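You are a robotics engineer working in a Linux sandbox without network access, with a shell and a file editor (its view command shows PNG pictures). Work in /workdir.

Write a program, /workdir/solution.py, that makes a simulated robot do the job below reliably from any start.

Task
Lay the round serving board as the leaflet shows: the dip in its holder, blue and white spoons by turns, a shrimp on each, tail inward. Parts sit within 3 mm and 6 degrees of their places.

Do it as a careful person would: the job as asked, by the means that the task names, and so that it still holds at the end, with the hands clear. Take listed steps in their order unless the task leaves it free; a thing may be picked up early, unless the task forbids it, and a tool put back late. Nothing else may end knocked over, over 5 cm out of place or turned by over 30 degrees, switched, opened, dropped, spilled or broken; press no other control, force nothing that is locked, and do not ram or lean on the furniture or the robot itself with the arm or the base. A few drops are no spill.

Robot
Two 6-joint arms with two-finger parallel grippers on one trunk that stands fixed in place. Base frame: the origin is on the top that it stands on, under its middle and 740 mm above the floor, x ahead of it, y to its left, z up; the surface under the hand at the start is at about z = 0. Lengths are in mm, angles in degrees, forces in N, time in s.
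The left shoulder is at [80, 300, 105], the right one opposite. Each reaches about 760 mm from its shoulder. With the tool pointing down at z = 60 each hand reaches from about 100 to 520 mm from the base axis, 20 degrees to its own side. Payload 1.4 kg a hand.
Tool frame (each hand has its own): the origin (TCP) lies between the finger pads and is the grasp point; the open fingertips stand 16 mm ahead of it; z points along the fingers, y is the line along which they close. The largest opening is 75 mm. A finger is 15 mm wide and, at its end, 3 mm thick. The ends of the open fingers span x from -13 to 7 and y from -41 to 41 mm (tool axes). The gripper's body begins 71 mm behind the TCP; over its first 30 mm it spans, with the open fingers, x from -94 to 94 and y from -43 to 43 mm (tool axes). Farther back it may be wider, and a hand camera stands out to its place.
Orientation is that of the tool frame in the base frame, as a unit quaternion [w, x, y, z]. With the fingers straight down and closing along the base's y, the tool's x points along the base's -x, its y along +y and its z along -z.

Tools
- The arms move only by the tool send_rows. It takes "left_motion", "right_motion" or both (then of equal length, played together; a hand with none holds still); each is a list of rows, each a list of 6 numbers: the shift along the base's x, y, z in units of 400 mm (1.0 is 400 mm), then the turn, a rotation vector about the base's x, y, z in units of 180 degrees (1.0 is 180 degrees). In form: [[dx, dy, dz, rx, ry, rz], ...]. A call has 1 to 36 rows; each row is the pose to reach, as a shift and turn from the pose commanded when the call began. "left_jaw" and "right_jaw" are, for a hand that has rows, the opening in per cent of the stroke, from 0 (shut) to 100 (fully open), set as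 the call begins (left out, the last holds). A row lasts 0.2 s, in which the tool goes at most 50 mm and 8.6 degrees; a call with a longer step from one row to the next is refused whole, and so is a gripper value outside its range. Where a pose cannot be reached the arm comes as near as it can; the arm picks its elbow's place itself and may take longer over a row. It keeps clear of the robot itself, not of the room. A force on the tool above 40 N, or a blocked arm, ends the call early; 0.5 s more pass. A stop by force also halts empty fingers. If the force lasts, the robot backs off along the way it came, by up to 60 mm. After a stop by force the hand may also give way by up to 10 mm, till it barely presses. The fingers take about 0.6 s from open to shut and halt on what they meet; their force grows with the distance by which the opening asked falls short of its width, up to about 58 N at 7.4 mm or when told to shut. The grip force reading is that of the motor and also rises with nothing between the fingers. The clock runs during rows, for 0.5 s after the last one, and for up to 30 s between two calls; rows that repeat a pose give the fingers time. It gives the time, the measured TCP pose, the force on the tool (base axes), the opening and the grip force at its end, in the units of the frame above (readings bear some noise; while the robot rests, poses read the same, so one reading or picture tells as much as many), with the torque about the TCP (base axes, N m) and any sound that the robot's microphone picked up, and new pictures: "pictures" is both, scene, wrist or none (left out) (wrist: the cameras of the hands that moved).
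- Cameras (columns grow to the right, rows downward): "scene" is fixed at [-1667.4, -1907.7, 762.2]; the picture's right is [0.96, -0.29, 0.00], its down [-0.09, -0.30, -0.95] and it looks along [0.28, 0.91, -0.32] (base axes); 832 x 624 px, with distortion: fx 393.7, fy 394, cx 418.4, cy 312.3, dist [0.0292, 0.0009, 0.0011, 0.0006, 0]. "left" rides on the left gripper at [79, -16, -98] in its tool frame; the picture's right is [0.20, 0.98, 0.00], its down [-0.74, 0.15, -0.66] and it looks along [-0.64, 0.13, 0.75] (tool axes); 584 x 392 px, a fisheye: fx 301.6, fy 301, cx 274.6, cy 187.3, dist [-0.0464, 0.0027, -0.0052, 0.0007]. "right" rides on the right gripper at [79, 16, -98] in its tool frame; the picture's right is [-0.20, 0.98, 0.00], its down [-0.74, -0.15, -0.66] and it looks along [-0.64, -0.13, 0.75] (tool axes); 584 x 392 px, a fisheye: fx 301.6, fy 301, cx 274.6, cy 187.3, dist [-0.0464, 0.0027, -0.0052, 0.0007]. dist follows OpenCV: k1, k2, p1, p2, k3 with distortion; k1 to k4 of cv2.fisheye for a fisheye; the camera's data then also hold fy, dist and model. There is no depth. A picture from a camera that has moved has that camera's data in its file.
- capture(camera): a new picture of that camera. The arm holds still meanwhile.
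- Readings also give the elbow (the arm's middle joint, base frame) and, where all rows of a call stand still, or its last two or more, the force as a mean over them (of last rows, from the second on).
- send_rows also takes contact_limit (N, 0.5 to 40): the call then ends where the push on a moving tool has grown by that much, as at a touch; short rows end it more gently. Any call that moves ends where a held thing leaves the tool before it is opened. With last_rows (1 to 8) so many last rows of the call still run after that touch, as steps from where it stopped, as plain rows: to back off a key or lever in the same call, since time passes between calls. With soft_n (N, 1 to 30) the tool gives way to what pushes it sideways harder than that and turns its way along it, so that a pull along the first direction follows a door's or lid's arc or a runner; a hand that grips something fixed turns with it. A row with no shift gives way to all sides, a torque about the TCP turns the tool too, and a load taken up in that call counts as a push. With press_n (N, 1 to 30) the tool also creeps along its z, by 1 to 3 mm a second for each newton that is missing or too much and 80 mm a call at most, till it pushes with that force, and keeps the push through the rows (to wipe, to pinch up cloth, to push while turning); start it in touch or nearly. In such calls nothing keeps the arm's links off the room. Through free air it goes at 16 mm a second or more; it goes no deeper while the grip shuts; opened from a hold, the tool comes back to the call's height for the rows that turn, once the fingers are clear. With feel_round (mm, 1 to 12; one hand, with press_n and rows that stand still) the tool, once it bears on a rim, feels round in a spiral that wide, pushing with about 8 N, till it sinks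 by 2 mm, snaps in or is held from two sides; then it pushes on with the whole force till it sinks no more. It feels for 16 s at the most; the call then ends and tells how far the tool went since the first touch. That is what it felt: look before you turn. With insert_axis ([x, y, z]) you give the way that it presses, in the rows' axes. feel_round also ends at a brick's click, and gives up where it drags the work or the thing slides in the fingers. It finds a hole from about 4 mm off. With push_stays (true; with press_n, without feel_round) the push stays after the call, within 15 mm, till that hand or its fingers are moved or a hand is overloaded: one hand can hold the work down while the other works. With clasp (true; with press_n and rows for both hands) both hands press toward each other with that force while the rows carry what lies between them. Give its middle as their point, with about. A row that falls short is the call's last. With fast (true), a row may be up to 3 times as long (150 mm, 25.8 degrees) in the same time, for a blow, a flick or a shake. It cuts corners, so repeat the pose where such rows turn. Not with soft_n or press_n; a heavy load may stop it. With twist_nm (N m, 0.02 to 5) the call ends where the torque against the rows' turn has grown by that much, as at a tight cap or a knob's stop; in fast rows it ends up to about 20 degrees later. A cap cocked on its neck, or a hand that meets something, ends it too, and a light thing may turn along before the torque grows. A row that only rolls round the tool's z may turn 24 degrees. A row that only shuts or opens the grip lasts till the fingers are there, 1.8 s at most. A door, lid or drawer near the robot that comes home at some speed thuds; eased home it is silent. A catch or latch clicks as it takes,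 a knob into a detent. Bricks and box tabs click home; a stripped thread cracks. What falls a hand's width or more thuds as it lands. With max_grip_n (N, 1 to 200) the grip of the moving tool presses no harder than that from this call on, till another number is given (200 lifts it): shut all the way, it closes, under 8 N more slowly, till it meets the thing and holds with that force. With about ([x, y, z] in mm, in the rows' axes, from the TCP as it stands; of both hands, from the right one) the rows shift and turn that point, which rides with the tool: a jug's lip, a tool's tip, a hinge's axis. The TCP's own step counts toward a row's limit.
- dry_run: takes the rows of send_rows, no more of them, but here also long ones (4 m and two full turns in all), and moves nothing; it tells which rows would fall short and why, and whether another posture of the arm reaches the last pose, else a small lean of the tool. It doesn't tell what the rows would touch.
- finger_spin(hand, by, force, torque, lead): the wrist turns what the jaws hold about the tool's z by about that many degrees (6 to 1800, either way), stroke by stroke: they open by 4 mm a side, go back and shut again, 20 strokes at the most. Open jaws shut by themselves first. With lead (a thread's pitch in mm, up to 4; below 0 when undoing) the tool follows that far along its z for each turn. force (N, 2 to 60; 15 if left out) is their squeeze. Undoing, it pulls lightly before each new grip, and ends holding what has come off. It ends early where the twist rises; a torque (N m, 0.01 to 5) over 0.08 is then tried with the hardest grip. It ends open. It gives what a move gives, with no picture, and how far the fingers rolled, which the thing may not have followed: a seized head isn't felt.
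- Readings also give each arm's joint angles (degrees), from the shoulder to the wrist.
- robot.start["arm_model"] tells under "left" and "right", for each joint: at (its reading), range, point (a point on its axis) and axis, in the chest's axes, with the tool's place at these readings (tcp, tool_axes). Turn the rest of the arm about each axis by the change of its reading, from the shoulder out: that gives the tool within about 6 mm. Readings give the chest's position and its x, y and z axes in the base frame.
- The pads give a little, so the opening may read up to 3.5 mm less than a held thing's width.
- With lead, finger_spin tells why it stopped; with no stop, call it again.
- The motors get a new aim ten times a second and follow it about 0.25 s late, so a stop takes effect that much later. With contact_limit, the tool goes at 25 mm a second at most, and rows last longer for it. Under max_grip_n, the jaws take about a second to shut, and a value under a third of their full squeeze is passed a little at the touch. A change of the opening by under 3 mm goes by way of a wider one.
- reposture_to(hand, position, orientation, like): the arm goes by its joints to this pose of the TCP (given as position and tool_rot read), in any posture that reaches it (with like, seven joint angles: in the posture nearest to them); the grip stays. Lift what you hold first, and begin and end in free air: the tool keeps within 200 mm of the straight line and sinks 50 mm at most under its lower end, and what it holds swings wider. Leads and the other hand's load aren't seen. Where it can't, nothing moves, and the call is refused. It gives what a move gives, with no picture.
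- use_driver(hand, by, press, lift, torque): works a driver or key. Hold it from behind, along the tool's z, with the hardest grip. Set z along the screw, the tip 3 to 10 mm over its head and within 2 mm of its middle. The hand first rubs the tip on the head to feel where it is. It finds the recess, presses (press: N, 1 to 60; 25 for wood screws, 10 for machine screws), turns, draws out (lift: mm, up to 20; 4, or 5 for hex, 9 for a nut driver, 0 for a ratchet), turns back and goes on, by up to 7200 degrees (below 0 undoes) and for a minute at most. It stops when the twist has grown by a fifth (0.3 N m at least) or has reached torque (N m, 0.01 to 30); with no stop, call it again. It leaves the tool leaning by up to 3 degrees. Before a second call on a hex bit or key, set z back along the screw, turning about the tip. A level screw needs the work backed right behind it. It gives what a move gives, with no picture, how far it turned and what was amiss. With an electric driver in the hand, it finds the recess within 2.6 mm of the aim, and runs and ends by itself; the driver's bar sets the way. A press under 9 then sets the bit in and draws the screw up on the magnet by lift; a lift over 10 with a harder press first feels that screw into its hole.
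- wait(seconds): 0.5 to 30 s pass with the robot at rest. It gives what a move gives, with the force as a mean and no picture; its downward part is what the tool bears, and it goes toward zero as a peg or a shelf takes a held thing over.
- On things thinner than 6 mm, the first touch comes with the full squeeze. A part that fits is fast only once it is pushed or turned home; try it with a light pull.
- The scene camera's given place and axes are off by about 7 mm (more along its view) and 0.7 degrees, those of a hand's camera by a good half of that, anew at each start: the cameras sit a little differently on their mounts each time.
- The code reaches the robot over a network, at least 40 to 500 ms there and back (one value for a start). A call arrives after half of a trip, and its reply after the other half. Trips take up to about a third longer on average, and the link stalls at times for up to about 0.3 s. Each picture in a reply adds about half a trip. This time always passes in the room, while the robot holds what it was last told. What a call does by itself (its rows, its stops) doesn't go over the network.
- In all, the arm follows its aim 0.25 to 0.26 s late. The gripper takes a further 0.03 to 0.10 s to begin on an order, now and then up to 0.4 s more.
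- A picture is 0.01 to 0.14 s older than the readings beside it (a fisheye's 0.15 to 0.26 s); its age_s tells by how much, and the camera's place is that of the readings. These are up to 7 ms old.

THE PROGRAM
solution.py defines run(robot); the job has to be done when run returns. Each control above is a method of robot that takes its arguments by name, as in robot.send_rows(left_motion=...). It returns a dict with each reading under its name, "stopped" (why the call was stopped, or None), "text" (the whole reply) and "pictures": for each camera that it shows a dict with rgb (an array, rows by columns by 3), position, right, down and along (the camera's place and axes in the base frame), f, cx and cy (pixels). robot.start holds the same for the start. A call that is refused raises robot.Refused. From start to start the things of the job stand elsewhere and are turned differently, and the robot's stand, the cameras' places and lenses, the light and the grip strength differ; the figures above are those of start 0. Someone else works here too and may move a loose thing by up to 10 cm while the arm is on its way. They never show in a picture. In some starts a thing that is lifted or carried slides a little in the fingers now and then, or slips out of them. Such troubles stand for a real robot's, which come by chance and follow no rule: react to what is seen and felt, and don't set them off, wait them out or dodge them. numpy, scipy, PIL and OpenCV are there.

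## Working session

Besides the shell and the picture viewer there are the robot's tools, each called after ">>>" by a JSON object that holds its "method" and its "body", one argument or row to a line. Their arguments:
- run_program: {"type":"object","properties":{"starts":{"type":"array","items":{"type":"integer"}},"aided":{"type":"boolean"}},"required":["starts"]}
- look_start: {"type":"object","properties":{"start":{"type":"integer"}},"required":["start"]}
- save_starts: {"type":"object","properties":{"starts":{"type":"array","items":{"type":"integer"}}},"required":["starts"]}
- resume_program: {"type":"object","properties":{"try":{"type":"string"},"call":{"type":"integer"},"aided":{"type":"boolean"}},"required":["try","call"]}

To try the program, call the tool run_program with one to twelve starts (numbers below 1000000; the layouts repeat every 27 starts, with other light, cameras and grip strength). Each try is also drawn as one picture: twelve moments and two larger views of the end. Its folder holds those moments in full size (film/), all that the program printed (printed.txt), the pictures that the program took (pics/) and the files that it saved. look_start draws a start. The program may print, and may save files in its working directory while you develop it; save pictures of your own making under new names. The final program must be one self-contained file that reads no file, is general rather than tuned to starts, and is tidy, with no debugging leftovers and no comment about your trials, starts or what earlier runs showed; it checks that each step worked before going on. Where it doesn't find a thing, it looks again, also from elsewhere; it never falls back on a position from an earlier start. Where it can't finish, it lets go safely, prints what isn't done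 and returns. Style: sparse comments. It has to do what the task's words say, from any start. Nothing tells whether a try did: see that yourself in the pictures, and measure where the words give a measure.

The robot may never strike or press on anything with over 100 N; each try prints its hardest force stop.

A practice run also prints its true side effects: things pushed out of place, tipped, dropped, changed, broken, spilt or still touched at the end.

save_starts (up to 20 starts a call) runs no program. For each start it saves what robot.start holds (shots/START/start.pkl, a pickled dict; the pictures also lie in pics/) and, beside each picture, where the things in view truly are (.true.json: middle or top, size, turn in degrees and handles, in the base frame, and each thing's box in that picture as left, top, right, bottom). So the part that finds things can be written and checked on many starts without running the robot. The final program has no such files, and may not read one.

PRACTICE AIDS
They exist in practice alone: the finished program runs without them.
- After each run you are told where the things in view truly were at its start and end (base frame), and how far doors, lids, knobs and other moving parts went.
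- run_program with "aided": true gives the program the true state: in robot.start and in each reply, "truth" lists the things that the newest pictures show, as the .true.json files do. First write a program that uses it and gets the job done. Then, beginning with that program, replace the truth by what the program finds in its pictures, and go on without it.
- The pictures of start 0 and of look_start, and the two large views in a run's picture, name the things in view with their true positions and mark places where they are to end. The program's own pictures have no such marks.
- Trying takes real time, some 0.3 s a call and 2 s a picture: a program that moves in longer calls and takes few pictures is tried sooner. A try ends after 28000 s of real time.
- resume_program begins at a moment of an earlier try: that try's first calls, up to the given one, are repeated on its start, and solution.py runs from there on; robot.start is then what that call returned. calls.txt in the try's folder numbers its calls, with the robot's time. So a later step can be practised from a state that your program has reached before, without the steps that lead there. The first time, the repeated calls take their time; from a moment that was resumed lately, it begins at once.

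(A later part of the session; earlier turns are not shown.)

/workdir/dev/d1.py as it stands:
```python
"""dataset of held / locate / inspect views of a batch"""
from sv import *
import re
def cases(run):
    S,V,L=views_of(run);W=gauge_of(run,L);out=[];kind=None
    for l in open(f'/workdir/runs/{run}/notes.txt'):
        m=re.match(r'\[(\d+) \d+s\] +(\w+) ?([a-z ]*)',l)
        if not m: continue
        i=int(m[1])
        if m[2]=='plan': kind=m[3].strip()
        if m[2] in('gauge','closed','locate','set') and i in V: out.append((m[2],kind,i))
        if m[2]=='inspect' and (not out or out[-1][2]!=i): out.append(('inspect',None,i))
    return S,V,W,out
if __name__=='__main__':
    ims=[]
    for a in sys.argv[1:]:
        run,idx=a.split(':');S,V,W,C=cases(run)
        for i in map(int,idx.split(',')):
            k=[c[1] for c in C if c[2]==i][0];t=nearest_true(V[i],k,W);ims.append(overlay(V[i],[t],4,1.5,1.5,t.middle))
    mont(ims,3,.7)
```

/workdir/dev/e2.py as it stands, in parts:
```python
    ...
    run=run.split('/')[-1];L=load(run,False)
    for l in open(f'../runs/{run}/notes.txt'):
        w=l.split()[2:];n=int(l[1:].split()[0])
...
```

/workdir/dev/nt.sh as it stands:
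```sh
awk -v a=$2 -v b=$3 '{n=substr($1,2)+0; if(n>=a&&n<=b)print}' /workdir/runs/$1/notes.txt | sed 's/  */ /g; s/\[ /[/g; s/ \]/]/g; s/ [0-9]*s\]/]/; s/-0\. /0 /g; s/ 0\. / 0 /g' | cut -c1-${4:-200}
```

View /workdir/runs/021_start18/film.png

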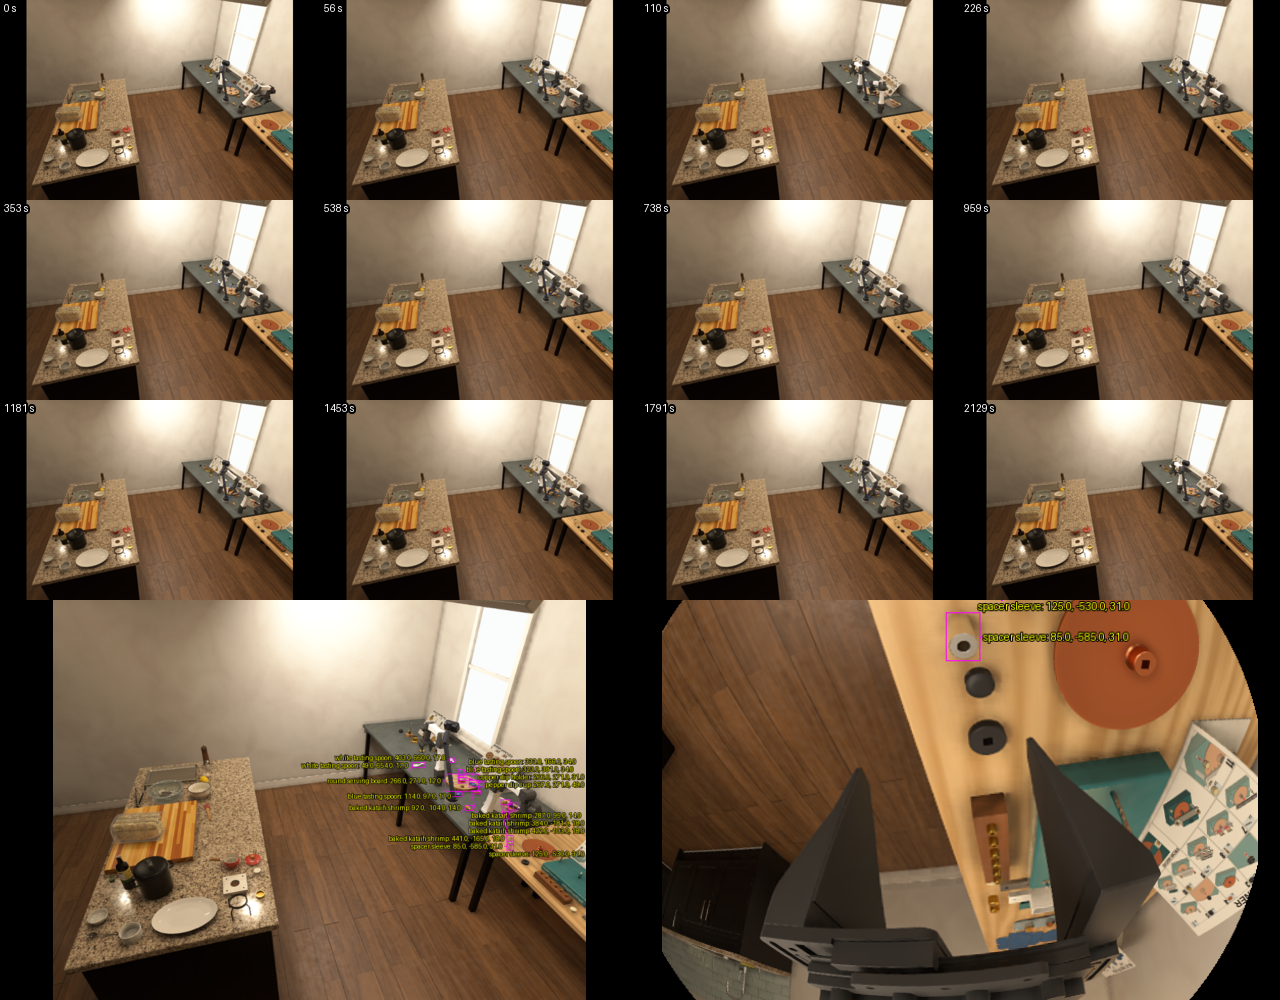

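```bash
cd /workdir; cat dev/lg.py; head -c 1500 dev/e1.py; echo ----; head -c 1500 dev/e3.py; echo ----; head -c 1500 dev/e4.py; echo; grep -h "inspect shrimp" runs/02[01]_*/notes.txt | awk '{print $10}' | sort -n | awk '{a[NR]=$1}END{print NR,a[int(NR*.5)],a[int(NR*.8)],a[int(NR*.9)],a[int(NR*.95)],a[NR]}'; grep "inspect shrimp" runs/02[01]_*/notes.txt | awk '$10>3.5' | sed 's/  */ /g; s/runs.//; s/notes.txt//' | cut -c1-190
```

```text
import pickle,cv2,numpy as np,glob,sys,time
sys.path.insert(0,'/workdir/dev')
from util import mont
np.set_printoptions(precision=2,suppress=True,linewidth=200)
def load(run,decode=True):
    L=[];f=open(f'/workdir/runs/{run}/log.pkl','rb')
    while True:
        try: n,k,r=pickle.load(f)
        except Exception: break
        if decode:
            for p in (r.get('pictures') or {}).values(): p['rgb']=cv2.imdecode(p['rgb'],1)
        L.append((n,k,r))
    return L
def source(pat='*'):
    g={}
    for f in sorted(glob.glob(f'/workdir/src/{pat}.py')): exec(compile(open(f).read(),f,'exec'),g)
    return g
"""find things on the board from scratch"""
from d3 import *
for a in sys.argv[1:]:
    run,i,n=a.split(':');i=int(i);S,V,L=views_of(run,i,i-12);W=gauge_of(run,L)
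    views,B=setup(V,W,i,int(n));try_out(views,B,lying(B),(8,4,2));S.board=Thing('board',B.pose)
    rec=G['recognise']
    def R_(v,k,p):
        t,s=rec(v,k,p)
        if t is not None:
            c=[r for r in B.riders if r.kind==k and apart(r.pose,t.pose)<20]
            on=apart(t.pose,B.pose)<150
            if c: d=between(c[0].pose,t.pose);print('   ',k,'%.2f'%s,d.round(1))
            elif s>.4: print('    --',k,'%.2f'%s,'ON' if on else 'off',t.pose[:3,3].round(),tilt_of(t.pose).round())
        return t,s
    G['recognise']=R_;print(a,[r.kind[0] for r in B.riders])
    for k in PARTS:
        t=time.time();S.find(views,k);print(k,len(S.of(k)),'%.0f s'%(time.time()-t))
    G['recognise']=rec
----
from fake import *
for s in range(27):
    o,B,L,bare=layout(s);P=np.array([apply(B.pose@seat_pose('blue spoon',k),skin('blue spoon')) for k in range(6)]).reshape(-1,3)
    d=[norm(P[:,:2]-c,axis=1).min() for c in((60,300),(60,-300),(0,0))]
    print(s,B.pose[:2,3],round(float(wrap(yaw_of(B.pose),60))),'foot %.0f pole %.0f'%(min(d[:2]),d[2]),'xmax %.0f'%P[:,0].max(),end=' | ' if s%2==0 else '\n')
----
from sv import *
for run,a,b in(('021_start18',200,1400),('021_start25',305,372)):
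    L=load(run,False);seen=set();print(run)
    for i in range(a,min(b,len(L))):
        r=L[i][2]
        if not r.get('pictures'): continue
        for t in r['truth']:
            if 'spoon' in t['name'] and np.hypot(t['centre'][0]-150,t['centre'][1]-260)<40:
                k=(*np.round(np.array(t['centre'][:2])/2),t['foot_top_z'][1]//2)
                if k in seen: continue
                seen.add(k);h=np.radians(t['yaw']);e=np.array(t['centre'][:2])+59*np.cos(np.radians(t['tilt']))*np.array([np.cos(h),np.sin(h)])-17*np.sin(np.radians(t['tilt']))*np.array([np.cos(h),np.sin(h)])-(60,300)
                print(i,t['centre'],t['yaw'],t['tilt'],t['foot_top_z'],'end',e.round(1),'r %.1f'%norm(e),'swing',-r['left_joint angles'][0],np.round(r['left_ft_force']))
    del L
S,V,L=views_of('021_start18',46)
ims=[]
for i,v in V.items():
    for a in S.arms:
        p=a.foot[:3,3]-(0,0,45);px=v.project(p)
        if 30<px[0]<540 and 10<px[1]<260: ims.append((norm(p-v.eye),overlay(v,[],zoom=norm(p-v.eye)/150,centre=p,gain=2)))
mont([x[1] for x in sorted(ims,key=lambda x:x[0])[:6]],3,.8)

104 0.83 1.63 1.79 2.12 22.7
021_start26/:[681 1374s] inspect shrimp 1 0.89 0.93 free 0.25 10.58 fault 1.96 [-1.1 -2. -8.8] | err [ 0.7 -0.7 -1. ] yaw -1.8 true tilt 10 z [25.0, 59.0]
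021_start26/:[743 1492s] inspect shrimp 1 0.85 0.95 free -0.26 17.23 fault 1.4 [-0.9 0.3 -1. ] | err [ 1.1 -1.6 -0.9] yaw -1.2 true tilt 22 z [24.0, 60.0]
021_start26/:[816 1638s] inspect shrimp 1 0.75 0.85 free -1.98 22.7 fault 1.4 [ 1.5 -0.1 -0.7] | err [ 1. -0.3 -2.4] yaw -1.4 true tilt 36 z [21.0, 61.0]
```

```bash
cd /workdir/dev; python e3.py; echo; cd ..; sh dev/nt.sh 021_start26 660 830 170 | grep -v "inspect [bwhd]\|inspect shrimp [02345]\| board " | head -120
```

```text
0 [237. -57.] -22 foot 132 pole 66 xmax 408 | 1 [ 262. -100.] -6 foot 106 pole 111 xmax 445
2 [ 317. -366.] -27 foot 93 pole 320 xmax 482 | 3 [288. 236.] 25 foot 83 pole 198 xmax 456
4 [ 264. -376.] 27 foot 52 pole 295 xmax 429 | 5 [306. 225.] -24 foot 77 pole 197 xmax 475
6 [ 327. -269.] 20 foot 97 pole 240 xmax 501 | 7 [ 275. -377.] -27 foot 50 pole 312 xmax 440
8 [ 335. -357.] 27 foot 125 pole 313 xmax 500 | 9 [279. -77.] -28 foot 139 pole 116 xmax 442
10 [292.  20.] 0 foot 184 pole 110 xmax 475 | 11 [ 264. -362.] -26 foot 41 pole 296 xmax 430
12 [260.  34.] 20 foot 158 pole 90 xmax 434 | 13 [270. 128.] 0 foot 115 pole 150 xmax 453
14 [ 319. -254.] 28 foot 102 pole 226 xmax 483 | 15 [ 296. -367.] 29 foot 80 pole 304 xmax 458
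16 [313. 189.] 24 foot 103 pole 184 xmax 482 | 17 [321. -66.] 0 foot 183 pole 151 xmax 504
18 [266. 271.] 2 foot 38 pole 209 xmax 449 | 19 [ 278. -343.] 10 foot 77 pole 258 xmax 459
20 [300. 221.] 27 foot 86 pole 193 xmax 465 | 21 [347. 242.] 1 foot 118 pole 268 xmax 530
22 [ 315. -410.] -28 foot 96 pole 356 xmax 478 | 23 [318. 210.] -18 foot 90 pole 201 xmax 493
24 [303. 252.] -27 foot 84 pole 213 xmax 468 | 25 [275. 249.] -2 foot 51 pole 199 xmax 458
26 [327. 239.] 22 foot 128 pole 230 xmax 498 | 
[660] gauge 25.5 0.61 0.69 [0.3 0 -0.7 0.1 0.4 1.]
[662] gauge 25.5 0.66 0.81 [0.3 0.1 -0.8 -0.6 0.3 1.3]
[662] miss [0.2 -0.4 -3.8 0.2 -0.4 0.]
[664] gauge 25.5 0.65 0.81 TAKEN [0.3 0.1 -0.7 -0.2 0.4 1.4]
[664] miss [0.6 -0.9 1.5 0.4 -1.6 -1.4]
[666] gauge 25.5 0.82 0.81 [0.3 -0.2 -0.5 -0.4 -0.2 0.]
[666] miss [0.2 -1.4 1.3 0.3 -1.5 -0.5]
[668] gauge 25.5 0.78 0.79 [0.3 -0.2 -0.6 -0.5 -0.2 -0.1]
[668] miss [-0.4 0.4 -0.2 0.8 -1. -0.1]
[672] set 0.81 [-1.8 -0.8 -0.1 0 0. -0.2] | err [1.4 0.4 -0.1] yaw -0.2 true tilt 0 z [27.0, 56.0]
[681] inspect shrimp 1 0.89 0.93 free 0.25 10.58 fault 1.96 [-1.1 -2. -8.8] | err [0.7 -0.7 -1.] yaw -1.8 true tilt 10 z [25.0, 59.0]
[681] plan shrimp [339.5 331.3 40.5] seat 1 [1. inf]
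[681] fetch left [180. 0 8.] [-7.8 -1.9 34.5 52.7 9.9 101.5]
[683] locate 1 0.82 [0.6 -0.1 0.3 0 0 -0.2] est-true [-4.2 0.7 -0.2] yaw -2.2 tilt 0.0/10 z [25.0, 59.0]
[685] locate 2 0.73 [-0.2 0 0 0 0. -0.] est-true [-4.3 0.9 -0.3] yaw -2.2 tilt 0.0/10 z [25.0, 59.0]
[685] miss 25 [-0.2 -0.6 0.6 0.1 -0.1 -0.3]
[687] locate 1 0.5 [0.3 0.7 -0.4 0 0. 2.2] est-true [-3.5 0.4 -0.6] yaw 0.0 tilt 0.0/10 z [25.0, 59.0]
[687] miss 0 [0.9 -0.1 -0.9 0.1 0 2.2]
[689] closed 25.2 0.35 [-0.5 0.2 -0.9 0 -0.2 -2.5] est-true [-4.8 0.8 -0.7] yaw -1.6 tilt 0.2/10 z [25.0, 59.0]
[691] gauge 25.2 0.36 0.37 [0.5 -0.6 -1.3 -38. 13.1 0.9]
[691] deliver 1 [337.7 332.6 40.5] [-7.5 0.9 31.5 54.5 9.7 90.5]
[693] gauge 25.2 0.28 0.37 [0.2 3.1 -7.6 42.3 -4.4 0.3]
[695] gauge 25.2 0.32 0.38 [0.2 2.5 -8.6 36.8 -4. -0.6]
[695] miss [1. -0.5 -3.4 0.1 0.1 -0.2]
[697] gauge 25.2 0.32 0.35 [0.1 3.2 -7.6 41.9 -4.1 -0.2]
[697] miss [-0.5 0.2 -0.1 0.1 -0.2 0.1]
[701] set 0.63 [-0.7 -0.4 0 0. 0 -0.1] | err [1.6 -1.3 -1.] yaw -1.1 true tilt 21 z [24.0, 60.0]
[701] plan shrimp [310.8 136.4 40.5] seat 4 [1. 2.4]
[701] fetch left [180. 0 8.] [-21.8 2.4 30.1 52.5 -6.2 -99.]
[703] locate 1 0.8 [0.2 -0.3 -0.2 0 0 -0.] est-true [4.2 -2.8 0.2] yaw -0.7 tilt 0.0/0 z [27.0, 56.0]
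[705] locate 2 0.78 [0. 0.1 0.1 0 0 -0.] est-true [4. -2.8 0.3] yaw -0.7 tilt 0.0/0 z [27.0, 56.0]
[705] miss 25 [-1.1 -2. 0.7 -0.1 0 -0.]
[707] locate 1 0.43 [0 0.4 0.1 0 0 0.4] est-true [3.6 -3. 0.4] yaw -0.3 tilt 0.0/0 z [27.0, 56.0]
[707] miss 0 [-0.5 -1.7 -1. -0.2 -0.1 0.4]
[709] closed 26.1 0.26 [1.7 -0.6 -1. 0 -0.2 0.4] est-true [3.8 -4. 0.4] yaw 0.7 tilt 0.0/0 z [27.0, 56.0]
[711] gauge 26.1 0.28 0.4 [-0.3 0.2 0.2 27.5 -5.7 0.4]
[711] deliver 4 [309.8 138.6 40.5] [-21.2 1.5 30.8 52.6 -6. -100.5]
[713] gauge 26.1 0.31 0.4 [-0.1 1.1 -4.4 26.8 -4.3 -0.8]
[715] gauge 26.1 0.26 0.4 [0.2 -0.2 -1.9 -2.3 0.4 -0.4]
[715] miss [-0.3 -0.9 -4.7 0.1 -0.2 0.1]
[717] gauge 26.1 0.28 0.4 [0 -1.9 -4. -59.7 9.5 1.4]
[717] miss [-1.2 0 -0.9 0 -0.6 0.1]
[719] gauge 26.1 0.25 0.38 [0. -0.6 0.8 -15.6 2.6 2.2]
[719] miss [-1.2 0.1 -0.9 0 -0.6 0.1]
[721] gauge 26.1 0.26 0.38 [0.2 0.6 -2. -11.9 2. 0.9]
[721] miss [-1.2 0.1 -0.9 0 -0.6 0.1]
[723] gauge 26.1 0.28 0.39 [0.1 0.6 -3.8 -0.8 -0.1 -0.4]
[723] miss [-1.2 0.1 -0.8 0.1 -0.6 0.1]
[725] gauge 26.1 0.29 0.39 [0.2 0 -1.9 -3.4 0.5 -0.1]
[725] miss [-1.2 0.1 -0.7 0.1 -0.6 0.1]
[727] gauge 26.1 0.28 0.39 [0.3 -0.4 0.9 -13.6 2.3 1.]
[727] miss [-1.1 0.2 -0.7 0.1 -0.7 0.1]
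[729] gauge 26.1 0.24 0.35 [0.1 0.8 -4.6 1.5 -0.6 -0.8]
[729] miss [-1.1 0.2 -0.6 0.1 -0.7 0.1]
[731] gauge 26.1 0.28 0.38 [0.2 -0.1 -2. -1.7 0 -0.4]
[731] miss [-1.1 0.3 -0.5 0.1 -0.7 0.1]
[735] set 0.83 [1.3 -1.2 -0.1 0 0 -0.9] | err [-0.4 0.6 -0.1] yaw 0.1 true tilt 0 z [27.0, 56.0]
[743] inspect shrimp 1 0.85 0.95 free -0.26 17.23 fault 1.4 [-0.9 0.3 -1.] | err [1.1 -1.6 -0.9] yaw -1.2 true tilt 22 z [24.0, 60.0]
[743] plan blue spoon [337.8 331.8 17.] seat 1 [2.3 inf]
[743] fetch left [0 0 -0.] [14.3 6.2 27.1 53.5 2.2 -60.1]
[745] locate 1 0.89 [0.2 0.5 -0.3 0 0 0.2] est-true [-4. 1.3 -0.3] yaw -0.2 tilt 0.0/0 z [17.0, 51.0]
[747] locate 2 0.87 [0.5 -0.6 -0.7 0 0 -0.1] est-true [-4.5 0.7 -1.] yaw -0.2 tilt 0.1/0 z [17.0, 51.0]
[747] miss 25 [-0.4 0.4 -0.2 0.1 -0.3 0.3]
[749] locate 3 0.84 [-0.1 0.3 -0.1 0.1 0 -0.3] est-true [-4.3 0.6 -1.1] yaw -0.5 tilt 0.0/0 z [17.0, 51.0]
[749] miss 0 [-0.8 0.6 0.1 0.2 -0.3 -0.1]
[751] closed 42.9 0.82 [0.7 0.2 0 -0.2 -0.1 0.2] est-true [-4.2 0.6 -1.3] yaw -1.3 tilt 0.3/0 z [17.0, 51.0]
[753] gauge 42.9 0.64 0.65 [-0.2 0.2 -0.5 0.5 0.1 -0.1]
[753] deliver 1 [337.5 332.5 17.] [14.6 5.7 27.7 53.6 2.2 -64.7]
[755] gauge 42.9 0.64 0.63 [-0.2 0.3 -0.3 0.9 0.2 -0.]
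[757] gauge 42.9 0.69 0.71 [-0.2 0.9 -0.7 1.2 -0.1 -0.1]
[757] miss [0.6 1.6 -9.6 0.1 -0.2 0.5]
[759] gauge 42.9 0.69 0.66 [-0.1 0.8 -0.7 1.2 0 -0.]
[759] miss [1. 0.7 -7.1 0.1 -0.6 0.3]
[761] gauge 42.9 0.69 0.68 [-0.1 0.9 -0.8 1.2 -0.1 -0.1]
[761] miss [-0.5 0 -7. -0.1 -0.4 0.2]
[763] gauge 42.9 0.65 0.63 [-0.1 0.7 -0.7 1.3 0.2 0.]
[763] miss [0.2 0 0.3 0.2 -1.4 0.1]
[767] set 0.77 [0. 0.1 0 0. 0 0.5] | err [1.5 -0.4 0.] yaw -0.5 true tilt 0 z [17.0, 51.0]
[775] plan shrimp [337.1 331.6 40.2] seat 1 [1.1 inf]
[775] fetch left [180. 0 8.] [-6.4 -16. 48.4 36.8 7.6 94.5]
[777] locate 1 0.75 [-0.5 1.9 0 0 0 4.1] est-true [-4.1 1.6 -0.5] yaw -2.3 tilt 17.2/23 z [23.0, 61.0]
[779] locate 2 0.62 [0.3 -0.9 -0.4 0 0 -0.1] est-true [-4.9 1.2 -1.] yaw -2.4 tilt 17.3/23 z [23.0, 61.0]
[779] miss 25 [0.2 -0.8 0.2 0 -0.3 0.2]
[781] locate 1 0.55 [-1.3 0.6 0.2 0 0 -2.] est-true [-4.1 -0.1 -0.7] yaw -1.4 tilt 17.2/38 z [22.0, 63.0]
[781] miss 0 [-1.2 -0.6 -5.9 -0.1 0 -2.4]
[783] locate 1 0.57 [-0.9 0.4 0.3 0 0 -0.4] est-true [-3.8 0.9 -0.4] yaw -1.8 tilt 17.2/38 z [22.0, 63.0]
[783] miss 0 [-1.9 0 -5. -0.7 -0.8 -0.9]
[785] locate 2 0.55 [-0.2 0.2 -0.2 0 0 0.5] est-true [-3.6 1. -1.6] yaw -1.3 tilt 17.2/39 z [22.0, 63.0]
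[785] miss 0 [-1.9 0.2 -4.8 -0.8 -0.9 -0.1]
[787] locate 1 0.53 [-0.4 -0.1 0 0 0 0.7] est-true [-3.8 1.3 -1.6] yaw -0.6 tilt 17.2/39 z [22.0, 63.0]
[787] miss 0 [-2.2 0.1 -4.1 -0.8 -1.1 0.6]
[789] locate 2 0.55 [-0.3 0.1 -0.4 0 0. -0.] est-true [-3.7 1.6 -2.] yaw -0.7 tilt 17.2/40 z [23.0, 63.0]
[789] miss 0 [-2.2 0 -4.2 -0.7 -1.4 -0.1]
[791] locate 1 0.54 [-0.4 -0.1 0.4 0 0 0.3] est-true [-3.7 1. -1.5] yaw -0.4 tilt 17.2/41 z [23.0, 63.0]
[791] miss 0 [-2.4 -0.3 -3.7 -0.8 -1.5 0.2]
[793] locate 1 0.55 [-0.3 -0.2 0 0 0 0.5] est-true [-3.9 1.2 -1.5] yaw -0.9 tilt 17.2/42 z [23.0, 63.0]
[793] miss 0 [-2.5 -0.5 -3.4 -0.8 -1.7 0.4]
[795] closed 24.9 0.25 [-0.8 1.9 1.9 -2.4 0.5 0.5] est-true [-4.2 4.2 0.5] yaw 0.1 tilt 17.2/34 z [22.0, 61.0]
[797] gauge 24.9 0.09 0.4 [0.9 0.8 -6.1 59. -5.9 14.3]
[797] deliver 1 [337.7 332.2 40.5] [-8. 2.9 30.4 55.7 10.5 92.9]
[799] gauge 24.9 0.12 0.46 [0 0.7 -2. 52.5 -7.3 -1.9]
[801] gauge 24.9 0.1 0.43 [-0.2 0.3 -2.9 51.9 -7.6 -1.6]
[801] miss [1.1 -0.3 -3.6 0.1 -0.3 0.1]
[803] gauge 24.9 0.13 0.39 [0.9 0 1.3 7.2 -1.3 -2.4]
[803] miss [0.3 -0.3 0.3 0 -0.8 0.1]
[807] set 0.61 [0.2 -0.1 0 0 0 -0.3] | err [1.2 -2. 0.] yaw -1.3 true tilt 36 z [21.0, 61.0]
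[816] inspect shrimp 1 0.75 0.85 free -1.98 22.7 fault 1.4 [1.5 -0.1 -0.7] | err [1. -0.3 -2.4] yaw -1.4 true tilt 36 z [21.0, 61.0]
[816] plan shrimp [337.7 333.7 38.5] seat 1 [1.4 inf]
[816] fetch left [0 0 8.] [25.9 -8.1 44. 35.5 -15.8 -53.8]
[818] locate 1 0.87 [1.6 -0.7 1.1 0 -0.1 -0.5] est-true [-4.5 0.5 -0.9] yaw -2.1 tilt 22.7/36 z [21.0, 61.0]
[820] locate 2 0.82 [-0.9 -0.4 -0.2 0 0.1 -0.1] est-true [-5. 1.4 -1.1] yaw -2.2 tilt 22.7/36 z [21.0, 61.0]
[820] miss 25 [-1.4 -0.8 -1.1 0.2 0.1 -0.1]
[822] locate 3 0.65 [-0.9 -0.2 -0.6 0 0.1 -0.4] est-true [-5.1 0.3 -2.7] yaw -1.5 tilt 22.6/40 z [22.0, 62.0]
[822] miss 0 [-1.2 -0.2 -9.4 0.2 0.4 -0.4]
[824] locate 4 0.61 [-0.5 0.2 -0.5 0 0.1 0.] est-true [-4.8 -0.1 -3.2] yaw -0.5 tilt 22.5/43 z [22.0, 63.0]
[824] miss 0 [-1.5 0.1 -8.9 0.3 0.2 0.1]
[826] locate 1 0.72 [-0.8 -0.6 0.7 0 -0.3 -2.6] est-true [-5.6 0.9 -2.5] yaw -2.2 tilt 22.7/43 z [22.0, 63.0]
[826] miss 0 [-2.2 -0.9 -7.5 0.7 -0.6 -2.4]
[828] locate 2 0.64 [0.4 0.3 -0.5 0 0 0.1] est-true [-5.2 0.5 -3.1] yaw -2.1 tilt 22.7/43 z [22.0, 63.0]
[828] miss 0 [-1.6 0.2 -8.1 0.9 -0.2 -0.3]
```

```bash
cd /workdir; sh dev/nt.sh 021_start25 300 375 150 | grep -v "gauge" | head -60; ls -d runs/0[12]*_start{7,34,11,38,4,31}
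```

```text
[301] board 0.27 0.86 [] [-1.4 -0.2 0 0.1 0.2 -0.2] | err [0.9 0.7 -3.8] yaw -0.2 true tilt 2 z [27.0, 65.0]
[301] miss [-0.6 1. -8.3 -0.1 0.2 0.2]
[303] board 0.28 0.87 [] [-1.7 0.3 -0.2 0.1 0.2 -0.1] | err [1.4 0.7 -4.5] yaw -0.1 true tilt 1 z [27.0, 64.0]
[303] miss [-1.2 0.5 -7.6 -0.3 0.2 0.1]
[305] board 0.29 0.85 [] [-1.4 0.2 0 0.1 0.2 -0.1] | err [1.5 0.8 -4.5] yaw -0.1 true tilt 1 z [27.0, 64.0]
[305] miss [-1.2 0.5 -7.6 -0.3 0.2 0.1]
[307] board 0.29 0.88 [] [-1.4 0.1 0 0.1 0.2 -0.1] | err [1.5 0.8 -4.4] yaw -0.1 true tilt 1 z [27.0, 64.0]
[307] miss [-1.2 0.5 -7.6 -0.3 0.2 0.1]
[309] board 0.29 0.86 [] [-1.7 0.2 -0.1 0.1 0.2 -0.1] | err [1.5 0.8 -4.5] yaw -0.1 true tilt 1 z [27.0, 64.0]
[309] miss [-1.2 0.5 -7.6 -0.3 0.2 0.1]
[311] board 0.26 0.86 [] [-1.8 0.1 0 0.1 0.2 -0.1] | err [1.5 0.8 -1.9] yaw -0.5 true tilt 1 z [27.0, 64.0]
[311] miss [-1. 0.6 -8.8 -0.5 -0.5 0.6]
[313] board 0.24 0.82 [] [-1.4 0.1 -0.1 0.1 0.2 -0.1] | err [0.7 0.4 -3.6] yaw -0.0 true tilt 3 z [21.0, 62.0]
[313] miss [3.2 -1.4 -2.7 -1.4 -1.7 0.]
[315] board 0.24 0.84 [] [-1.3 0.1 -0.3 0.1 0.2 -0.1] | err [1.5 0.5 -3.9] yaw 0.0 true tilt 4 z [20.0, 62.0]
[315] miss [3.4 -1.5 -2.3 -1.5 -1.8 0.]
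[317] board 0.23 0.84 [] [-0.8 0.1 0 0.1 0.1 -0.] | err [1.4 0.3 -3.9] yaw -0.1 true tilt 4 z [20.0, 62.0]
[317] miss [3.5 -1.5 -2.3 -1.4 -1.8 0.1]
[319] board 0.24 0.83 [] [-0.8 0.1 -0.2 0.1 0.1 -0.] | err [1.5 0.3 -3.9] yaw -0.1 true tilt 4 z [20.0, 62.0]
[319] miss [3.5 -1.5 -2.3 -1.4 -1.8 0.1]
[321] board 0.24 0.85 [] [-0.8 0.2 -0.1 0.1 0 -0.] | err [1.4 0.3 -3.9] yaw -0.2 true tilt 4 z [20.0, 62.0]
[321] miss [3.5 -1.5 -2.3 -1.4 -1.8 0.2]
[323] board 0.24 0.83 [] [-0.7 0.3 -0.3 0.1 0 0.] | err [1.5 0.4 -4.] yaw -0.2 true tilt 4 z [20.0, 62.0]
[323] miss [3.5 -1.5 -2.2 -1.3 -1.8 0.2]
[325] board 0.24 0.83 [] [-0.6 0.2 -0.3 0.1 0 -0.] | err [1.5 0.4 -4.] yaw -0.2 true tilt 4 z [20.0, 62.0]
[325] miss [3.4 -1.5 -2.2 -1.3 -1.8 0.2]
[329] set 0.9 [-3. 0.4 -0.1 0.1 0 -2.1] | err [-0.6 1.7 -8.] yaw -1.1 true tilt 10 z [14.0, 70.0]
[337] inspect board 0.86 [0.3 0.4 0 0. 0 0.1]
[337] inspect holder 0 0.82 0.82 free -0.1 0.24 fault 0.28 [1.1 0.4 -0.] | err [0.2 0.1 0.] yaw 0.0 true tilt 0 z [17.0, 45.0]
[337] inspect dip 0 0.99 0.99 free -0.37 0.53 fault 0.19 [0.6 0.4 0.] | err [0 -0.3 -0.5] yaw 0.0 true tilt 0 z [28.0, 69.0]
[337] inspect blue spoon 1 0.84 0.85 free 0.68 2.09 fault 0.61 [1.6 1. -0.3] | err [-0.7 0.1 0.] yaw -0.3 true tilt 0 z [17.0, 51.0]
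[337] inspect blue spoon 5 0.96 0.97 free -0.88 1.21 fault 0.29 [-0.8 0.6 -1.3] | err [0.8 -0.2 0.] yaw -0.3 true tilt 0 z [17.0, 51.0]
[337] inspect blue spoon 3 0.88 0.89 free 1.03 3.49 fault 0.54 [-0.1 -1.4 -0.3] | err [0.3 -0.1 0.] yaw -0.3 true tilt 0 z [17.0, 51.0]
[337] inspect white spoon 0 0.91 0.91 free -0.11 1.36 fault 0.56 [-1.2 1. 0.4] | err [-0.1 0.6 0.] yaw 0.4 true tilt 0 z [17.0, 51.0]
[337] inspect white spoon 4 0.96 0.96 free -0.66 0.95 fault 0.41 [-1.2 0 0.1] | err [-0.3 -0.1 0.] yaw 0.1 true tilt 0 z [17.0, 51.0]
[337] inspect white spoon 2 0.76 0.92 free 4.03 9.02 fault 1.4 [5. -0.8 -0.8] | err [0.1 0.2 -0.5] yaw 0.5 true tilt 10 z [14.0, 70.0]
[337] plan white spoon [161.5 252.3 21.] seat 2 [2.5 inf]
[337] fetch left [180. 0 8.] [-18.5 -6.8 44.3 65.8 -0.9 -13.1]
[339] locate 1 0.94 [-1.7 0.1 -1.7 0 0.1 -0.7] est-true [12.2 1.1 -2.2] yaw -0.2 tilt 9.1/10 z [14.0, 70.0]
[341] locate 2 0.98 [0.7 -0.2 -1.3 0 0.1 0.2] est-true [11.4 1.3 -3.4] yaw 0.0 tilt 9.1/10 z [14.0, 70.0]
[341] miss 25 [0 0.1 -1. -0.1 0.1 0.6]
[343] locate 3 0.98 [0.5 0.1 0 0 0. -0.1] est-true [11. 1.2 -3.4] yaw -0.0 tilt 9.2/10 z [14.0, 70.0]
[343] miss 0 [0.9 0.2 -0.7 -0.2 0.2 0.2]
[345] closed 42.7 0.95 [-1.2 -0.4 -0.5 0.5 -0.2 0.7] est-true [10.6 2.4 -3.4] yaw -0.0 tilt 9.1/9 z [15.0, 68.0]
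[347] deliver 2 [166.5 251.4 17.] [-17.9 -16.2 49. 61.6 -1.5 -12.4]
[349] board 0.46 0.84 [] [-1.7 -0.3 0.2 0.2 0.2 -0.] | err [1. 0.6 -1.3] yaw 0.7 true tilt 3 z [76.0, 115.0]
[351] board 0.19 0.75 [] [-2.1 -1.1 -0.3 0.2 0.3 -0.2] | err [1.2 0.7 -1.7] yaw 0.8 true tilt 1 z [29.0, 65.0]
[351] miss [0.1 -1. -11.3 -0.1 0.1 0.2]
[353] board 0.19 0.78 [] [-1.6 -0.6 -0.5 0.2 0.2 -0.] | err [1.2 0.6 -1.3] yaw 0.8 true tilt 1 z [28.0, 63.0]
[353] miss [0.2 -0.1 -9.6 0.1 -0.2 0.2]
[355] board 0.18 0.78 [] [-1.7 -0.9 -0.3 0.2 0.2 -0.1] | err [1.3 0.9 -1.7] yaw -0.1 true tilt 4 z [20.0, 62.0]
[355] miss [2.5 -0.6 -3.4 -0.6 -4.4 0.1]
[357] board 0.19 0.79 [] [-0.9 -0.8 -0.4 0.1 0.1 0.] | err [1.5 0.7 -2.5] yaw -0.1 true tilt 5 z [18.0, 63.0]
[357] miss [2.3 -0.6 -2.5 -0.7 -4.5 0.2]
[359] board 0.19 0.78 [] [-0.8 -0.8 -0.3 0.2 0.1 0.] | err [1.1 0.4 -1.8] yaw 0.1 true tilt 8 z [16.0, 66.0]
[359] miss [2.8 -0.5 -1.9 -0.8 -7.8 -0.1]
[361] board 0.18 0.79 [] [-1.3 -0.7 -0.3 0.2 0.2 -0.] | err [1. 0.5 -2.1] yaw 0.1 true tilt 6 z [15.0, 62.0]
[361] miss [-1.6 0.6 -0.3 -0.4 -6.1 -0.1]
[365] set 0.92 [2. 1. -0.1 0 0.1 -1.1] | err [-0.6 1.5 -5.] yaw -2.1 true tilt 6 z [15.0, 63.0]
[373] inspect board 0.7 [-0.4 -1.7 0 0.2 0 0.1]
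runs/011_start31
runs/011_start34
runs/011_start38
runs/013_start11
runs/015_start31
runs/015_start38
runs/016_start7
runs/017_start7
runs/019_start7
runs/020_start7
runs/021_start4
```

```bash
cd /workdir/dev; cat sv.py; cat d3.py; grep -n "def truth_things" -A16 v2.py; cd ..; grep -c . runs/021_start26/notes.txt; grep "true tilt\|tilt [0-9.]*/" runs/02[01]_*/notes.txt runs/01[6-9]_*/notes.txt | grep "locate 1" | grep -v "/0 z\|/1 z" | sed 's/  */ /g; s/runs.//; s/notes.txt//' | cut -c1-170 | head -50
```

```text
"""scene of a logged run, with its saved calibration"""
from lg import *
G=source('[1-8]0*');globals().update(G);G['note']=lambda *a:0
class R: pass
def views_of(run,last=9999,first=0):
    L=load(run,False)[:last+1];r=R();r.start=L[0][2];r.Refused=Exception;S=Job(r);V={}
    for a,(c,m,g) in zip(S.arms,pickle.load(open(f'/workdir/runs/{run}/cal.pkl','rb'))): a.cal,a.mount,a.grey=c,m,g
    for i,(n,k,rep) in enumerate(L[1:],1):
        for a in S.arms:
            if a.side+'_motion' in k:
                P=links(a.aim)[3];rows=joints_for(np.array([nudge(P,np.array(x)*np.repeat([400,180],3)) for x in k[a.side+'_motion']]))
                a.read(rep,() if rep['stopped'] else rows);a.aim=a.q.copy() if rep['stopped'] else rows[-1]
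        for a in S.arms:
            p=(rep.get('pictures') or {}).get(a.side)
            if p is not None and i>=first:
                v=View(a,{**p,'rgb':cv2.imdecode(p['rgb'],1)});v.mask(S.blocking(a));v.truth=rep.get('truth');v.i=i;V[i if i not in V else -i]=v
    return S,V,L
def survey_end(run): return int(open(f'/workdir/runs/{run}/notes.txt').readline()[1:].split()[0])
def mosaic(views,area,h=0):
    tot=np.zeros(area.shape[:2]+(3,));W=np.zeros(area.shape[:2])
    for v in views:
        way=area+(0,0,h)-v.eye;near=(norm(way,axis=2)<560)&(-way[...,2]>.33*norm(way,axis=2));px=np.full(area.shape[:2]+(2,),-9.);px[near]=v.project(v.eye+way[near]);near&=sample(v.free,px)>.99
        w=near*(-way[...,2]*(300/norm(way,axis=2))**3/300)**2;tot+=w[...,None]*sample(v.rgb,px)/v.arm.grey*80;W+=w
    return np.clip(tot/(W[...,None]+1e-6),0,255).astype(np.uint8)
def overlay(v,things,reach=4,gain=1.2,zoom=1,centre=None):
    im=np.clip(v.rgb*gain,0,255).astype(np.uint8);c=np.array([292,196.]) if centre is None else v.project(centre);M=np.array([[zoom,0,292-zoom*c[0]],[0,zoom,196-zoom*c[1]]]);im=cv2.warpAffine(im,M,(584,392),flags=cv2.INTER_CUBIC)
    for t in things:
        for p in outline(v,t)[1]: cv2.circle(im,np.round((p*zoom+M[:,2])*8).astype(int),8,(255,0,0),-1,cv2.LINE_AA,3)
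    for s in v.sights(things,reach):
        if s.count:
            for p in s.edges: cv2.circle(im,np.round((p*zoom+M[:,2])*8).astype(int),8,(0,255,0),-1,cv2.LINE_AA,3)
    return im
KIND={'board':'board','blue tasting':'blue spoon','white tasting':'white spoon','shrimp':'shrimp','holder':'holder','dip cup':'dip'}
def kind_of(t): return next((v for k,v in KIND.items() if k in t['name']),None)
def true_thing(t):
    k=kind_of(t);z=t['foot_top_z'][0]+REST_HEIGHT.get(k,0)
    return Thing(k,shift(*t['centre'][:2],z)@turn(2,t['yaw'])@shift({'shrimp':14.5,'blue spoon':-25.5,'white spoon':-25.5}.get(k,0)))
def gauge_of(run,L):
    """true frame -> my frame, from the survey's notes"""
    import re
    T=[true_thing(t) for n,k,r in L[:survey_end(run)] for t in r['truth'] if kind_of(t)];A=[];B=[]
    for l in open(f'/workdir/runs/{run}/notes.txt'):
        m=re.match(r'\[\d+ \d+s\]    ([a-z ]+) \[([^\]]*)\]',l)
        if m:
            p=np.array(m[2].split(),float)[:2];c=[t.pose[:2,3] for t in T if t.kind==m[1]]
            if c: A.append(min(c,key=lambda x:norm(x-p)));B.append(p)
    M=cv2.estimateAffinePartial2D(np.array(A),np.array(B),ransacReprojThreshold=4)[0];c=np.mean(A,0)
    return shift(*(M@np.r_[c,1]))@turn(2,bearing(M[1,0],M[0,0]))@shift(*-c)
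def nearest_true(v,kind,W):
    T=[true_thing(t) for t in v.truth if kind_of(t)==kind]
    for t in T: t.pose=W@t.pose
    return min(T,key=lambda t:norm(t.pose[:3,3]-v.tool[:3,3]))
from d1 import *
def setup(V,W,i,n=4):
    views=[V[k] for k in sorted(V) if 0<k<=i][-n:];T={}
    for v in views:
        for t in v.truth:
            if kind_of(t): T[(t['name'],)+tuple(np.round(np.array(t['centre'])/1).astype(int))]=t
    T=[true_thing(t) for t in T.values()]
    for t in T: t.pose=W@t.pose;t.true=t.pose
    B=[t for t in T if t.kind=='board'][0]
    for t in T:
        if t.kind!='board' and apart(t.pose,B.pose)<135 and not any(r.kind==t.kind and apart(r.pose,t.pose)<5 for r in B.riders): B.riders.append(t)
    return views,B
if __name__=='__main__':
    run,i=sys.argv[1],int(sys.argv[2]);S,V,L=views_of(run,i,i-12);W=gauge_of(run,L)
    views,B=setup(V,W,i);adjust(views,{B:lying(B)},(8,4,2))
    s=adjust(views,{B:NEAR_BOARD}|{p:spread(p,1.5,.2,.2,4) for p in B.riders},(5,3,2))
    print([(round(x.share,2),round(x.quality,2)) for x in s if x.thing is B])
    mont([overlay(v,[B]+B.riders,3,1.3) for v in views],2,1)
3:def truth_things(T):
4-    o=[]
5-    for t in T:
6-        for key,kind in KIND.items():
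7-            if key in t['name']:
8-                off={'blue spoon':-25.5,'white spoon':-25.5,'shrimp':14.5}.get(kind,0)
9-                P=shift(*t['centre'][:2],t['foot_top_z'][0]+REST_HEIGHT.get(kind,0))@turn(2,t['yaw'])@shift(off)
10-                if not any(x.kind==kind and apart(x.pose,P)<10 for x in o): o.append(Thing(kind,P));o[-1].true=P.copy();o[-1].t=t
11-    return o
12-def overlay(v,things,sc=2):
13-    im=cv2.resize(np.clip(v.rgb,0,255).astype(np.uint8),None,fx=sc,fy=sc,interpolation=cv2.INTER_CUBIC)
14-    for t in things:
15-        if v.shows(t):
16-            for u in outline(v,t)[1]: cv2.circle(im,np.round(u*sc+(sc-1)/2).astype(int),1,(0,255,0),-1)
17-            S=Sight(v,t,3)
18-            if S.count:
19-                for u in S.edges: cv2.circle(im,np.round(u*sc+(sc-1)/2).astype(int),1,(255,0,255),-1)
917
020_start3/:[215 398s] locate 1 0.83 [ 0.4 -0.6 -0. -0.4 2.6 14.8] est-true [-1.6 -6. -0.7] yaw 0.0 tilt 9.7/13 z [26.0, 81.0]
020_start7/:[611 1258s] locate 1 0.92 [ 0.2 0.4 -0.7 -0. 0. -0.1] est-true [ 3.8 3.8 -0.8] yaw 0.4 tilt 11.6/12 z [14.0, 73.0]
020_start7/:[615 1265s] locate 1 0.45 [-0.2 -0.6 0.5 0.1 0. 0. ] est-true [ 3. 3.7 -0. ] yaw 0.3 tilt 11.7/12 z [14.0, 73.0]
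021_start20/:[539 1152s] locate 1 0.91 [ 0.9 -0.1 0.8 -0. -0. -0.1] est-true [-10.7 -5.3 1.2] yaw -0.0 tilt 17.7/18 z [24.0, 60.0]
021_start25/:[339 775s] locate 1 0.94 [-1.7 0.1 -1.7 -0. 0.1 -0.7] est-true [12.2 1.1 -2.2] yaw -0.2 tilt 9.1/10 z [14.0, 70.0]
021_start26/:[683 1385s] locate 1 0.82 [ 0.6 -0.1 0.3 -0. -0. -0.2] est-true [-4.2 0.7 -0.2] yaw -2.2 tilt 0.0/10 z [25.0, 59.0]
021_start26/:[687 1391s] locate 1 0.5 [ 0.3 0.7 -0.4 0. 0. 2.2] est-true [-3.5 0.4 -0.6] yaw 0.0 tilt 0.0/10 z [25.0, 59.0]
021_start26/:[777 1561s] locate 1 0.75 [-0.5 1.9 -0. 0. -0. 4.1] est-true [-4.1 1.6 -0.5] yaw -2.3 tilt 17.2/23 z [23.0, 61.0]
021_start26/:[781 1567s] locate 1 0.55 [-1.3 0.6 0.2 -0. 0. -2. ] est-true [-4.1 -0.1 -0.7] yaw -1.4 tilt 17.2/38 z [22.0, 63.0]
021_start26/:[783 1570s] locate 1 0.57 [-0.9 0.4 0.3 -0. 0. -0.4] est-true [-3.8 0.9 -0.4] yaw -1.8 tilt 17.2/38 z [22.0, 63.0]
021_start26/:[787 1575s] locate 1 0.53 [-0.4 -0.1 0. -0. 0. 0.7] est-true [-3.8 1.3 -1.6] yaw -0.6 tilt 17.2/39 z [22.0, 63.0]
021_start26/:[791 1580s] locate 1 0.54 [-0.4 -0.1 0.4 -0. -0. 0.3] est-true [-3.7 1. -1.5] yaw -0.4 tilt 17.2/41 z [23.0, 63.0]
021_start26/:[793 1582s] locate 1 0.55 [-0.3 -0.2 0. -0. 0. 0.5] est-true [-3.9 1.2 -1.5] yaw -0.9 tilt 17.2/42 z [23.0, 63.0]
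021_start26/:[818 1645s] locate 1 0.87 [ 1.6 -0.7 1.1 0. -0.1 -0.5] est-true [-4.5 0.5 -0.9] yaw -2.1 tilt 22.7/36 z [21.0, 61.0]
021_start26/:[826 1656s] locate 1 0.72 [-0.8 -0.6 0.7 0. -0.3 -2.6] est-true [-5.6 0.9 -2.5] yaw -2.2 tilt 22.7/43 z [22.0, 63.0]
021_start26/:[843 1686s] locate 1 0.73 [-0.7 -1. 0.2 0. -0. 0.1] est-true [-5.7 1.4 -0.4] yaw -0.7 tilt 28.3/36 z [21.0, 61.0]
021_start26/:[847 1692s] locate 1 0.39 [-0.7 -1.3 0.1 0. 0. -0.7] est-true [-6.7 0.7 -1.3] yaw -0.2 tilt 28.3/43 z [21.0, 63.0]
021_start26/:[854 1713s] locate 1 0.77 [ 1. -1.5 0.6 -0. -0. 0. ] est-true [-5.8 0.9 -0.7] yaw -0.5 tilt 11.7/12 z [25.0, 59.0]
021_start26/:[858 1719s] locate 1 0.41 [-5.9 1.8 -0.6 0. -0. 0. ] est-true [-4.9 0.2 -1.4] yaw 0.4 tilt 11.7/44 z [22.0, 62.0]
021_start26/:[860 1722s] locate 1 0.17 [ 5.2 -0.3 0. -0. -0. 0.1] est-true [-4. -8.9 -3.4] yaw -0.5 tilt 11.7/56 z [23.0, 65.0]
021_start26/:[867 1739s] locate 1 0.74 [ 0.2 -1.3 -0.1 0. -0. 0.4] est-true [-5.6 1.3 -0.3] yaw 0.1 tilt 34.2/36 z [21.0, 61.0]
021_start26/:[871 1745s] locate 1 0.37 [ 4.4 1.6 -0.1 -0. 0. 2. ] est-true [-3.6 0.8 -1.4] yaw -0.2 tilt 34.2/38 z [21.0, 62.0]
021_start26/:[878 1763s] locate 1 0.71 [-0.1 -1.1 0. 0. -0. -0.2] est-true [-6.6 2. 0.9] yaw -0.7 tilt 31.9/34 z [22.0, 61.0]
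021_start26/:[880 1766s] locate 1 0.44 [-1.3 -2.2 1.3 -0. -0. -1.6] est-true [-9. 3.1 2.2] yaw -2.2 tilt 32.0/34 z [22.0, 61.0]
021_start26/:[882 1769s] locate 1 0.43 [ 2. 3.3 -1.4 0. 0. 0.3] est-true [-4.5 1.7 -0.2] yaw -2.0 tilt 31.9/43 z [21.0, 63.0]
021_start26/:[884 1772s] locate 1 0.38 [ 1.1 -1.8 -1. 0. 0. -1. ] est-true [-6.1 0.5 -1.2] yaw -2.9 tilt 31.9/43 z [21.0, 63.0]
021_start26/:[891 1791s] locate 1 0.74 [-0.4 -0.4 -0. 0. -0. 0. ] est-true [-5.2 1.6 0.3] yaw -0.9 tilt 34.5/36 z [21.0, 61.0]
021_start26/:[893 1794s] locate 1 0.59 [-1.5 -3.2 1. -0. -0. -1.5] est-true [-8.6 2.6 1.3] yaw -2.5 tilt 34.6/36 z [21.0, 61.0]
021_start26/:[897 1800s] locate 1 0.4 [ 1.5 0.1 -0.6 0. 0.1 0.3] est-true [-4.8 0.6 -1.1] yaw -1.3 tilt 34.5/43 z [22.0, 63.0]
021_start26/:[904 1817s] locate 1 0.84 [ 0.8 -0.3 0.2 0. -0. 0.4] est-true [-4.7 1.4 -0.5] yaw -1.0 tilt 4.0/6 z [26.0, 58.0]
021_start26/:[908 1823s] locate 1 0.52 [-1.5 1.1 0. -0. 0. 1.8] est-true [-4.1 0.6 -1.4] yaw 0.8 tilt 3.9/11 z [26.0, 61.0]
```

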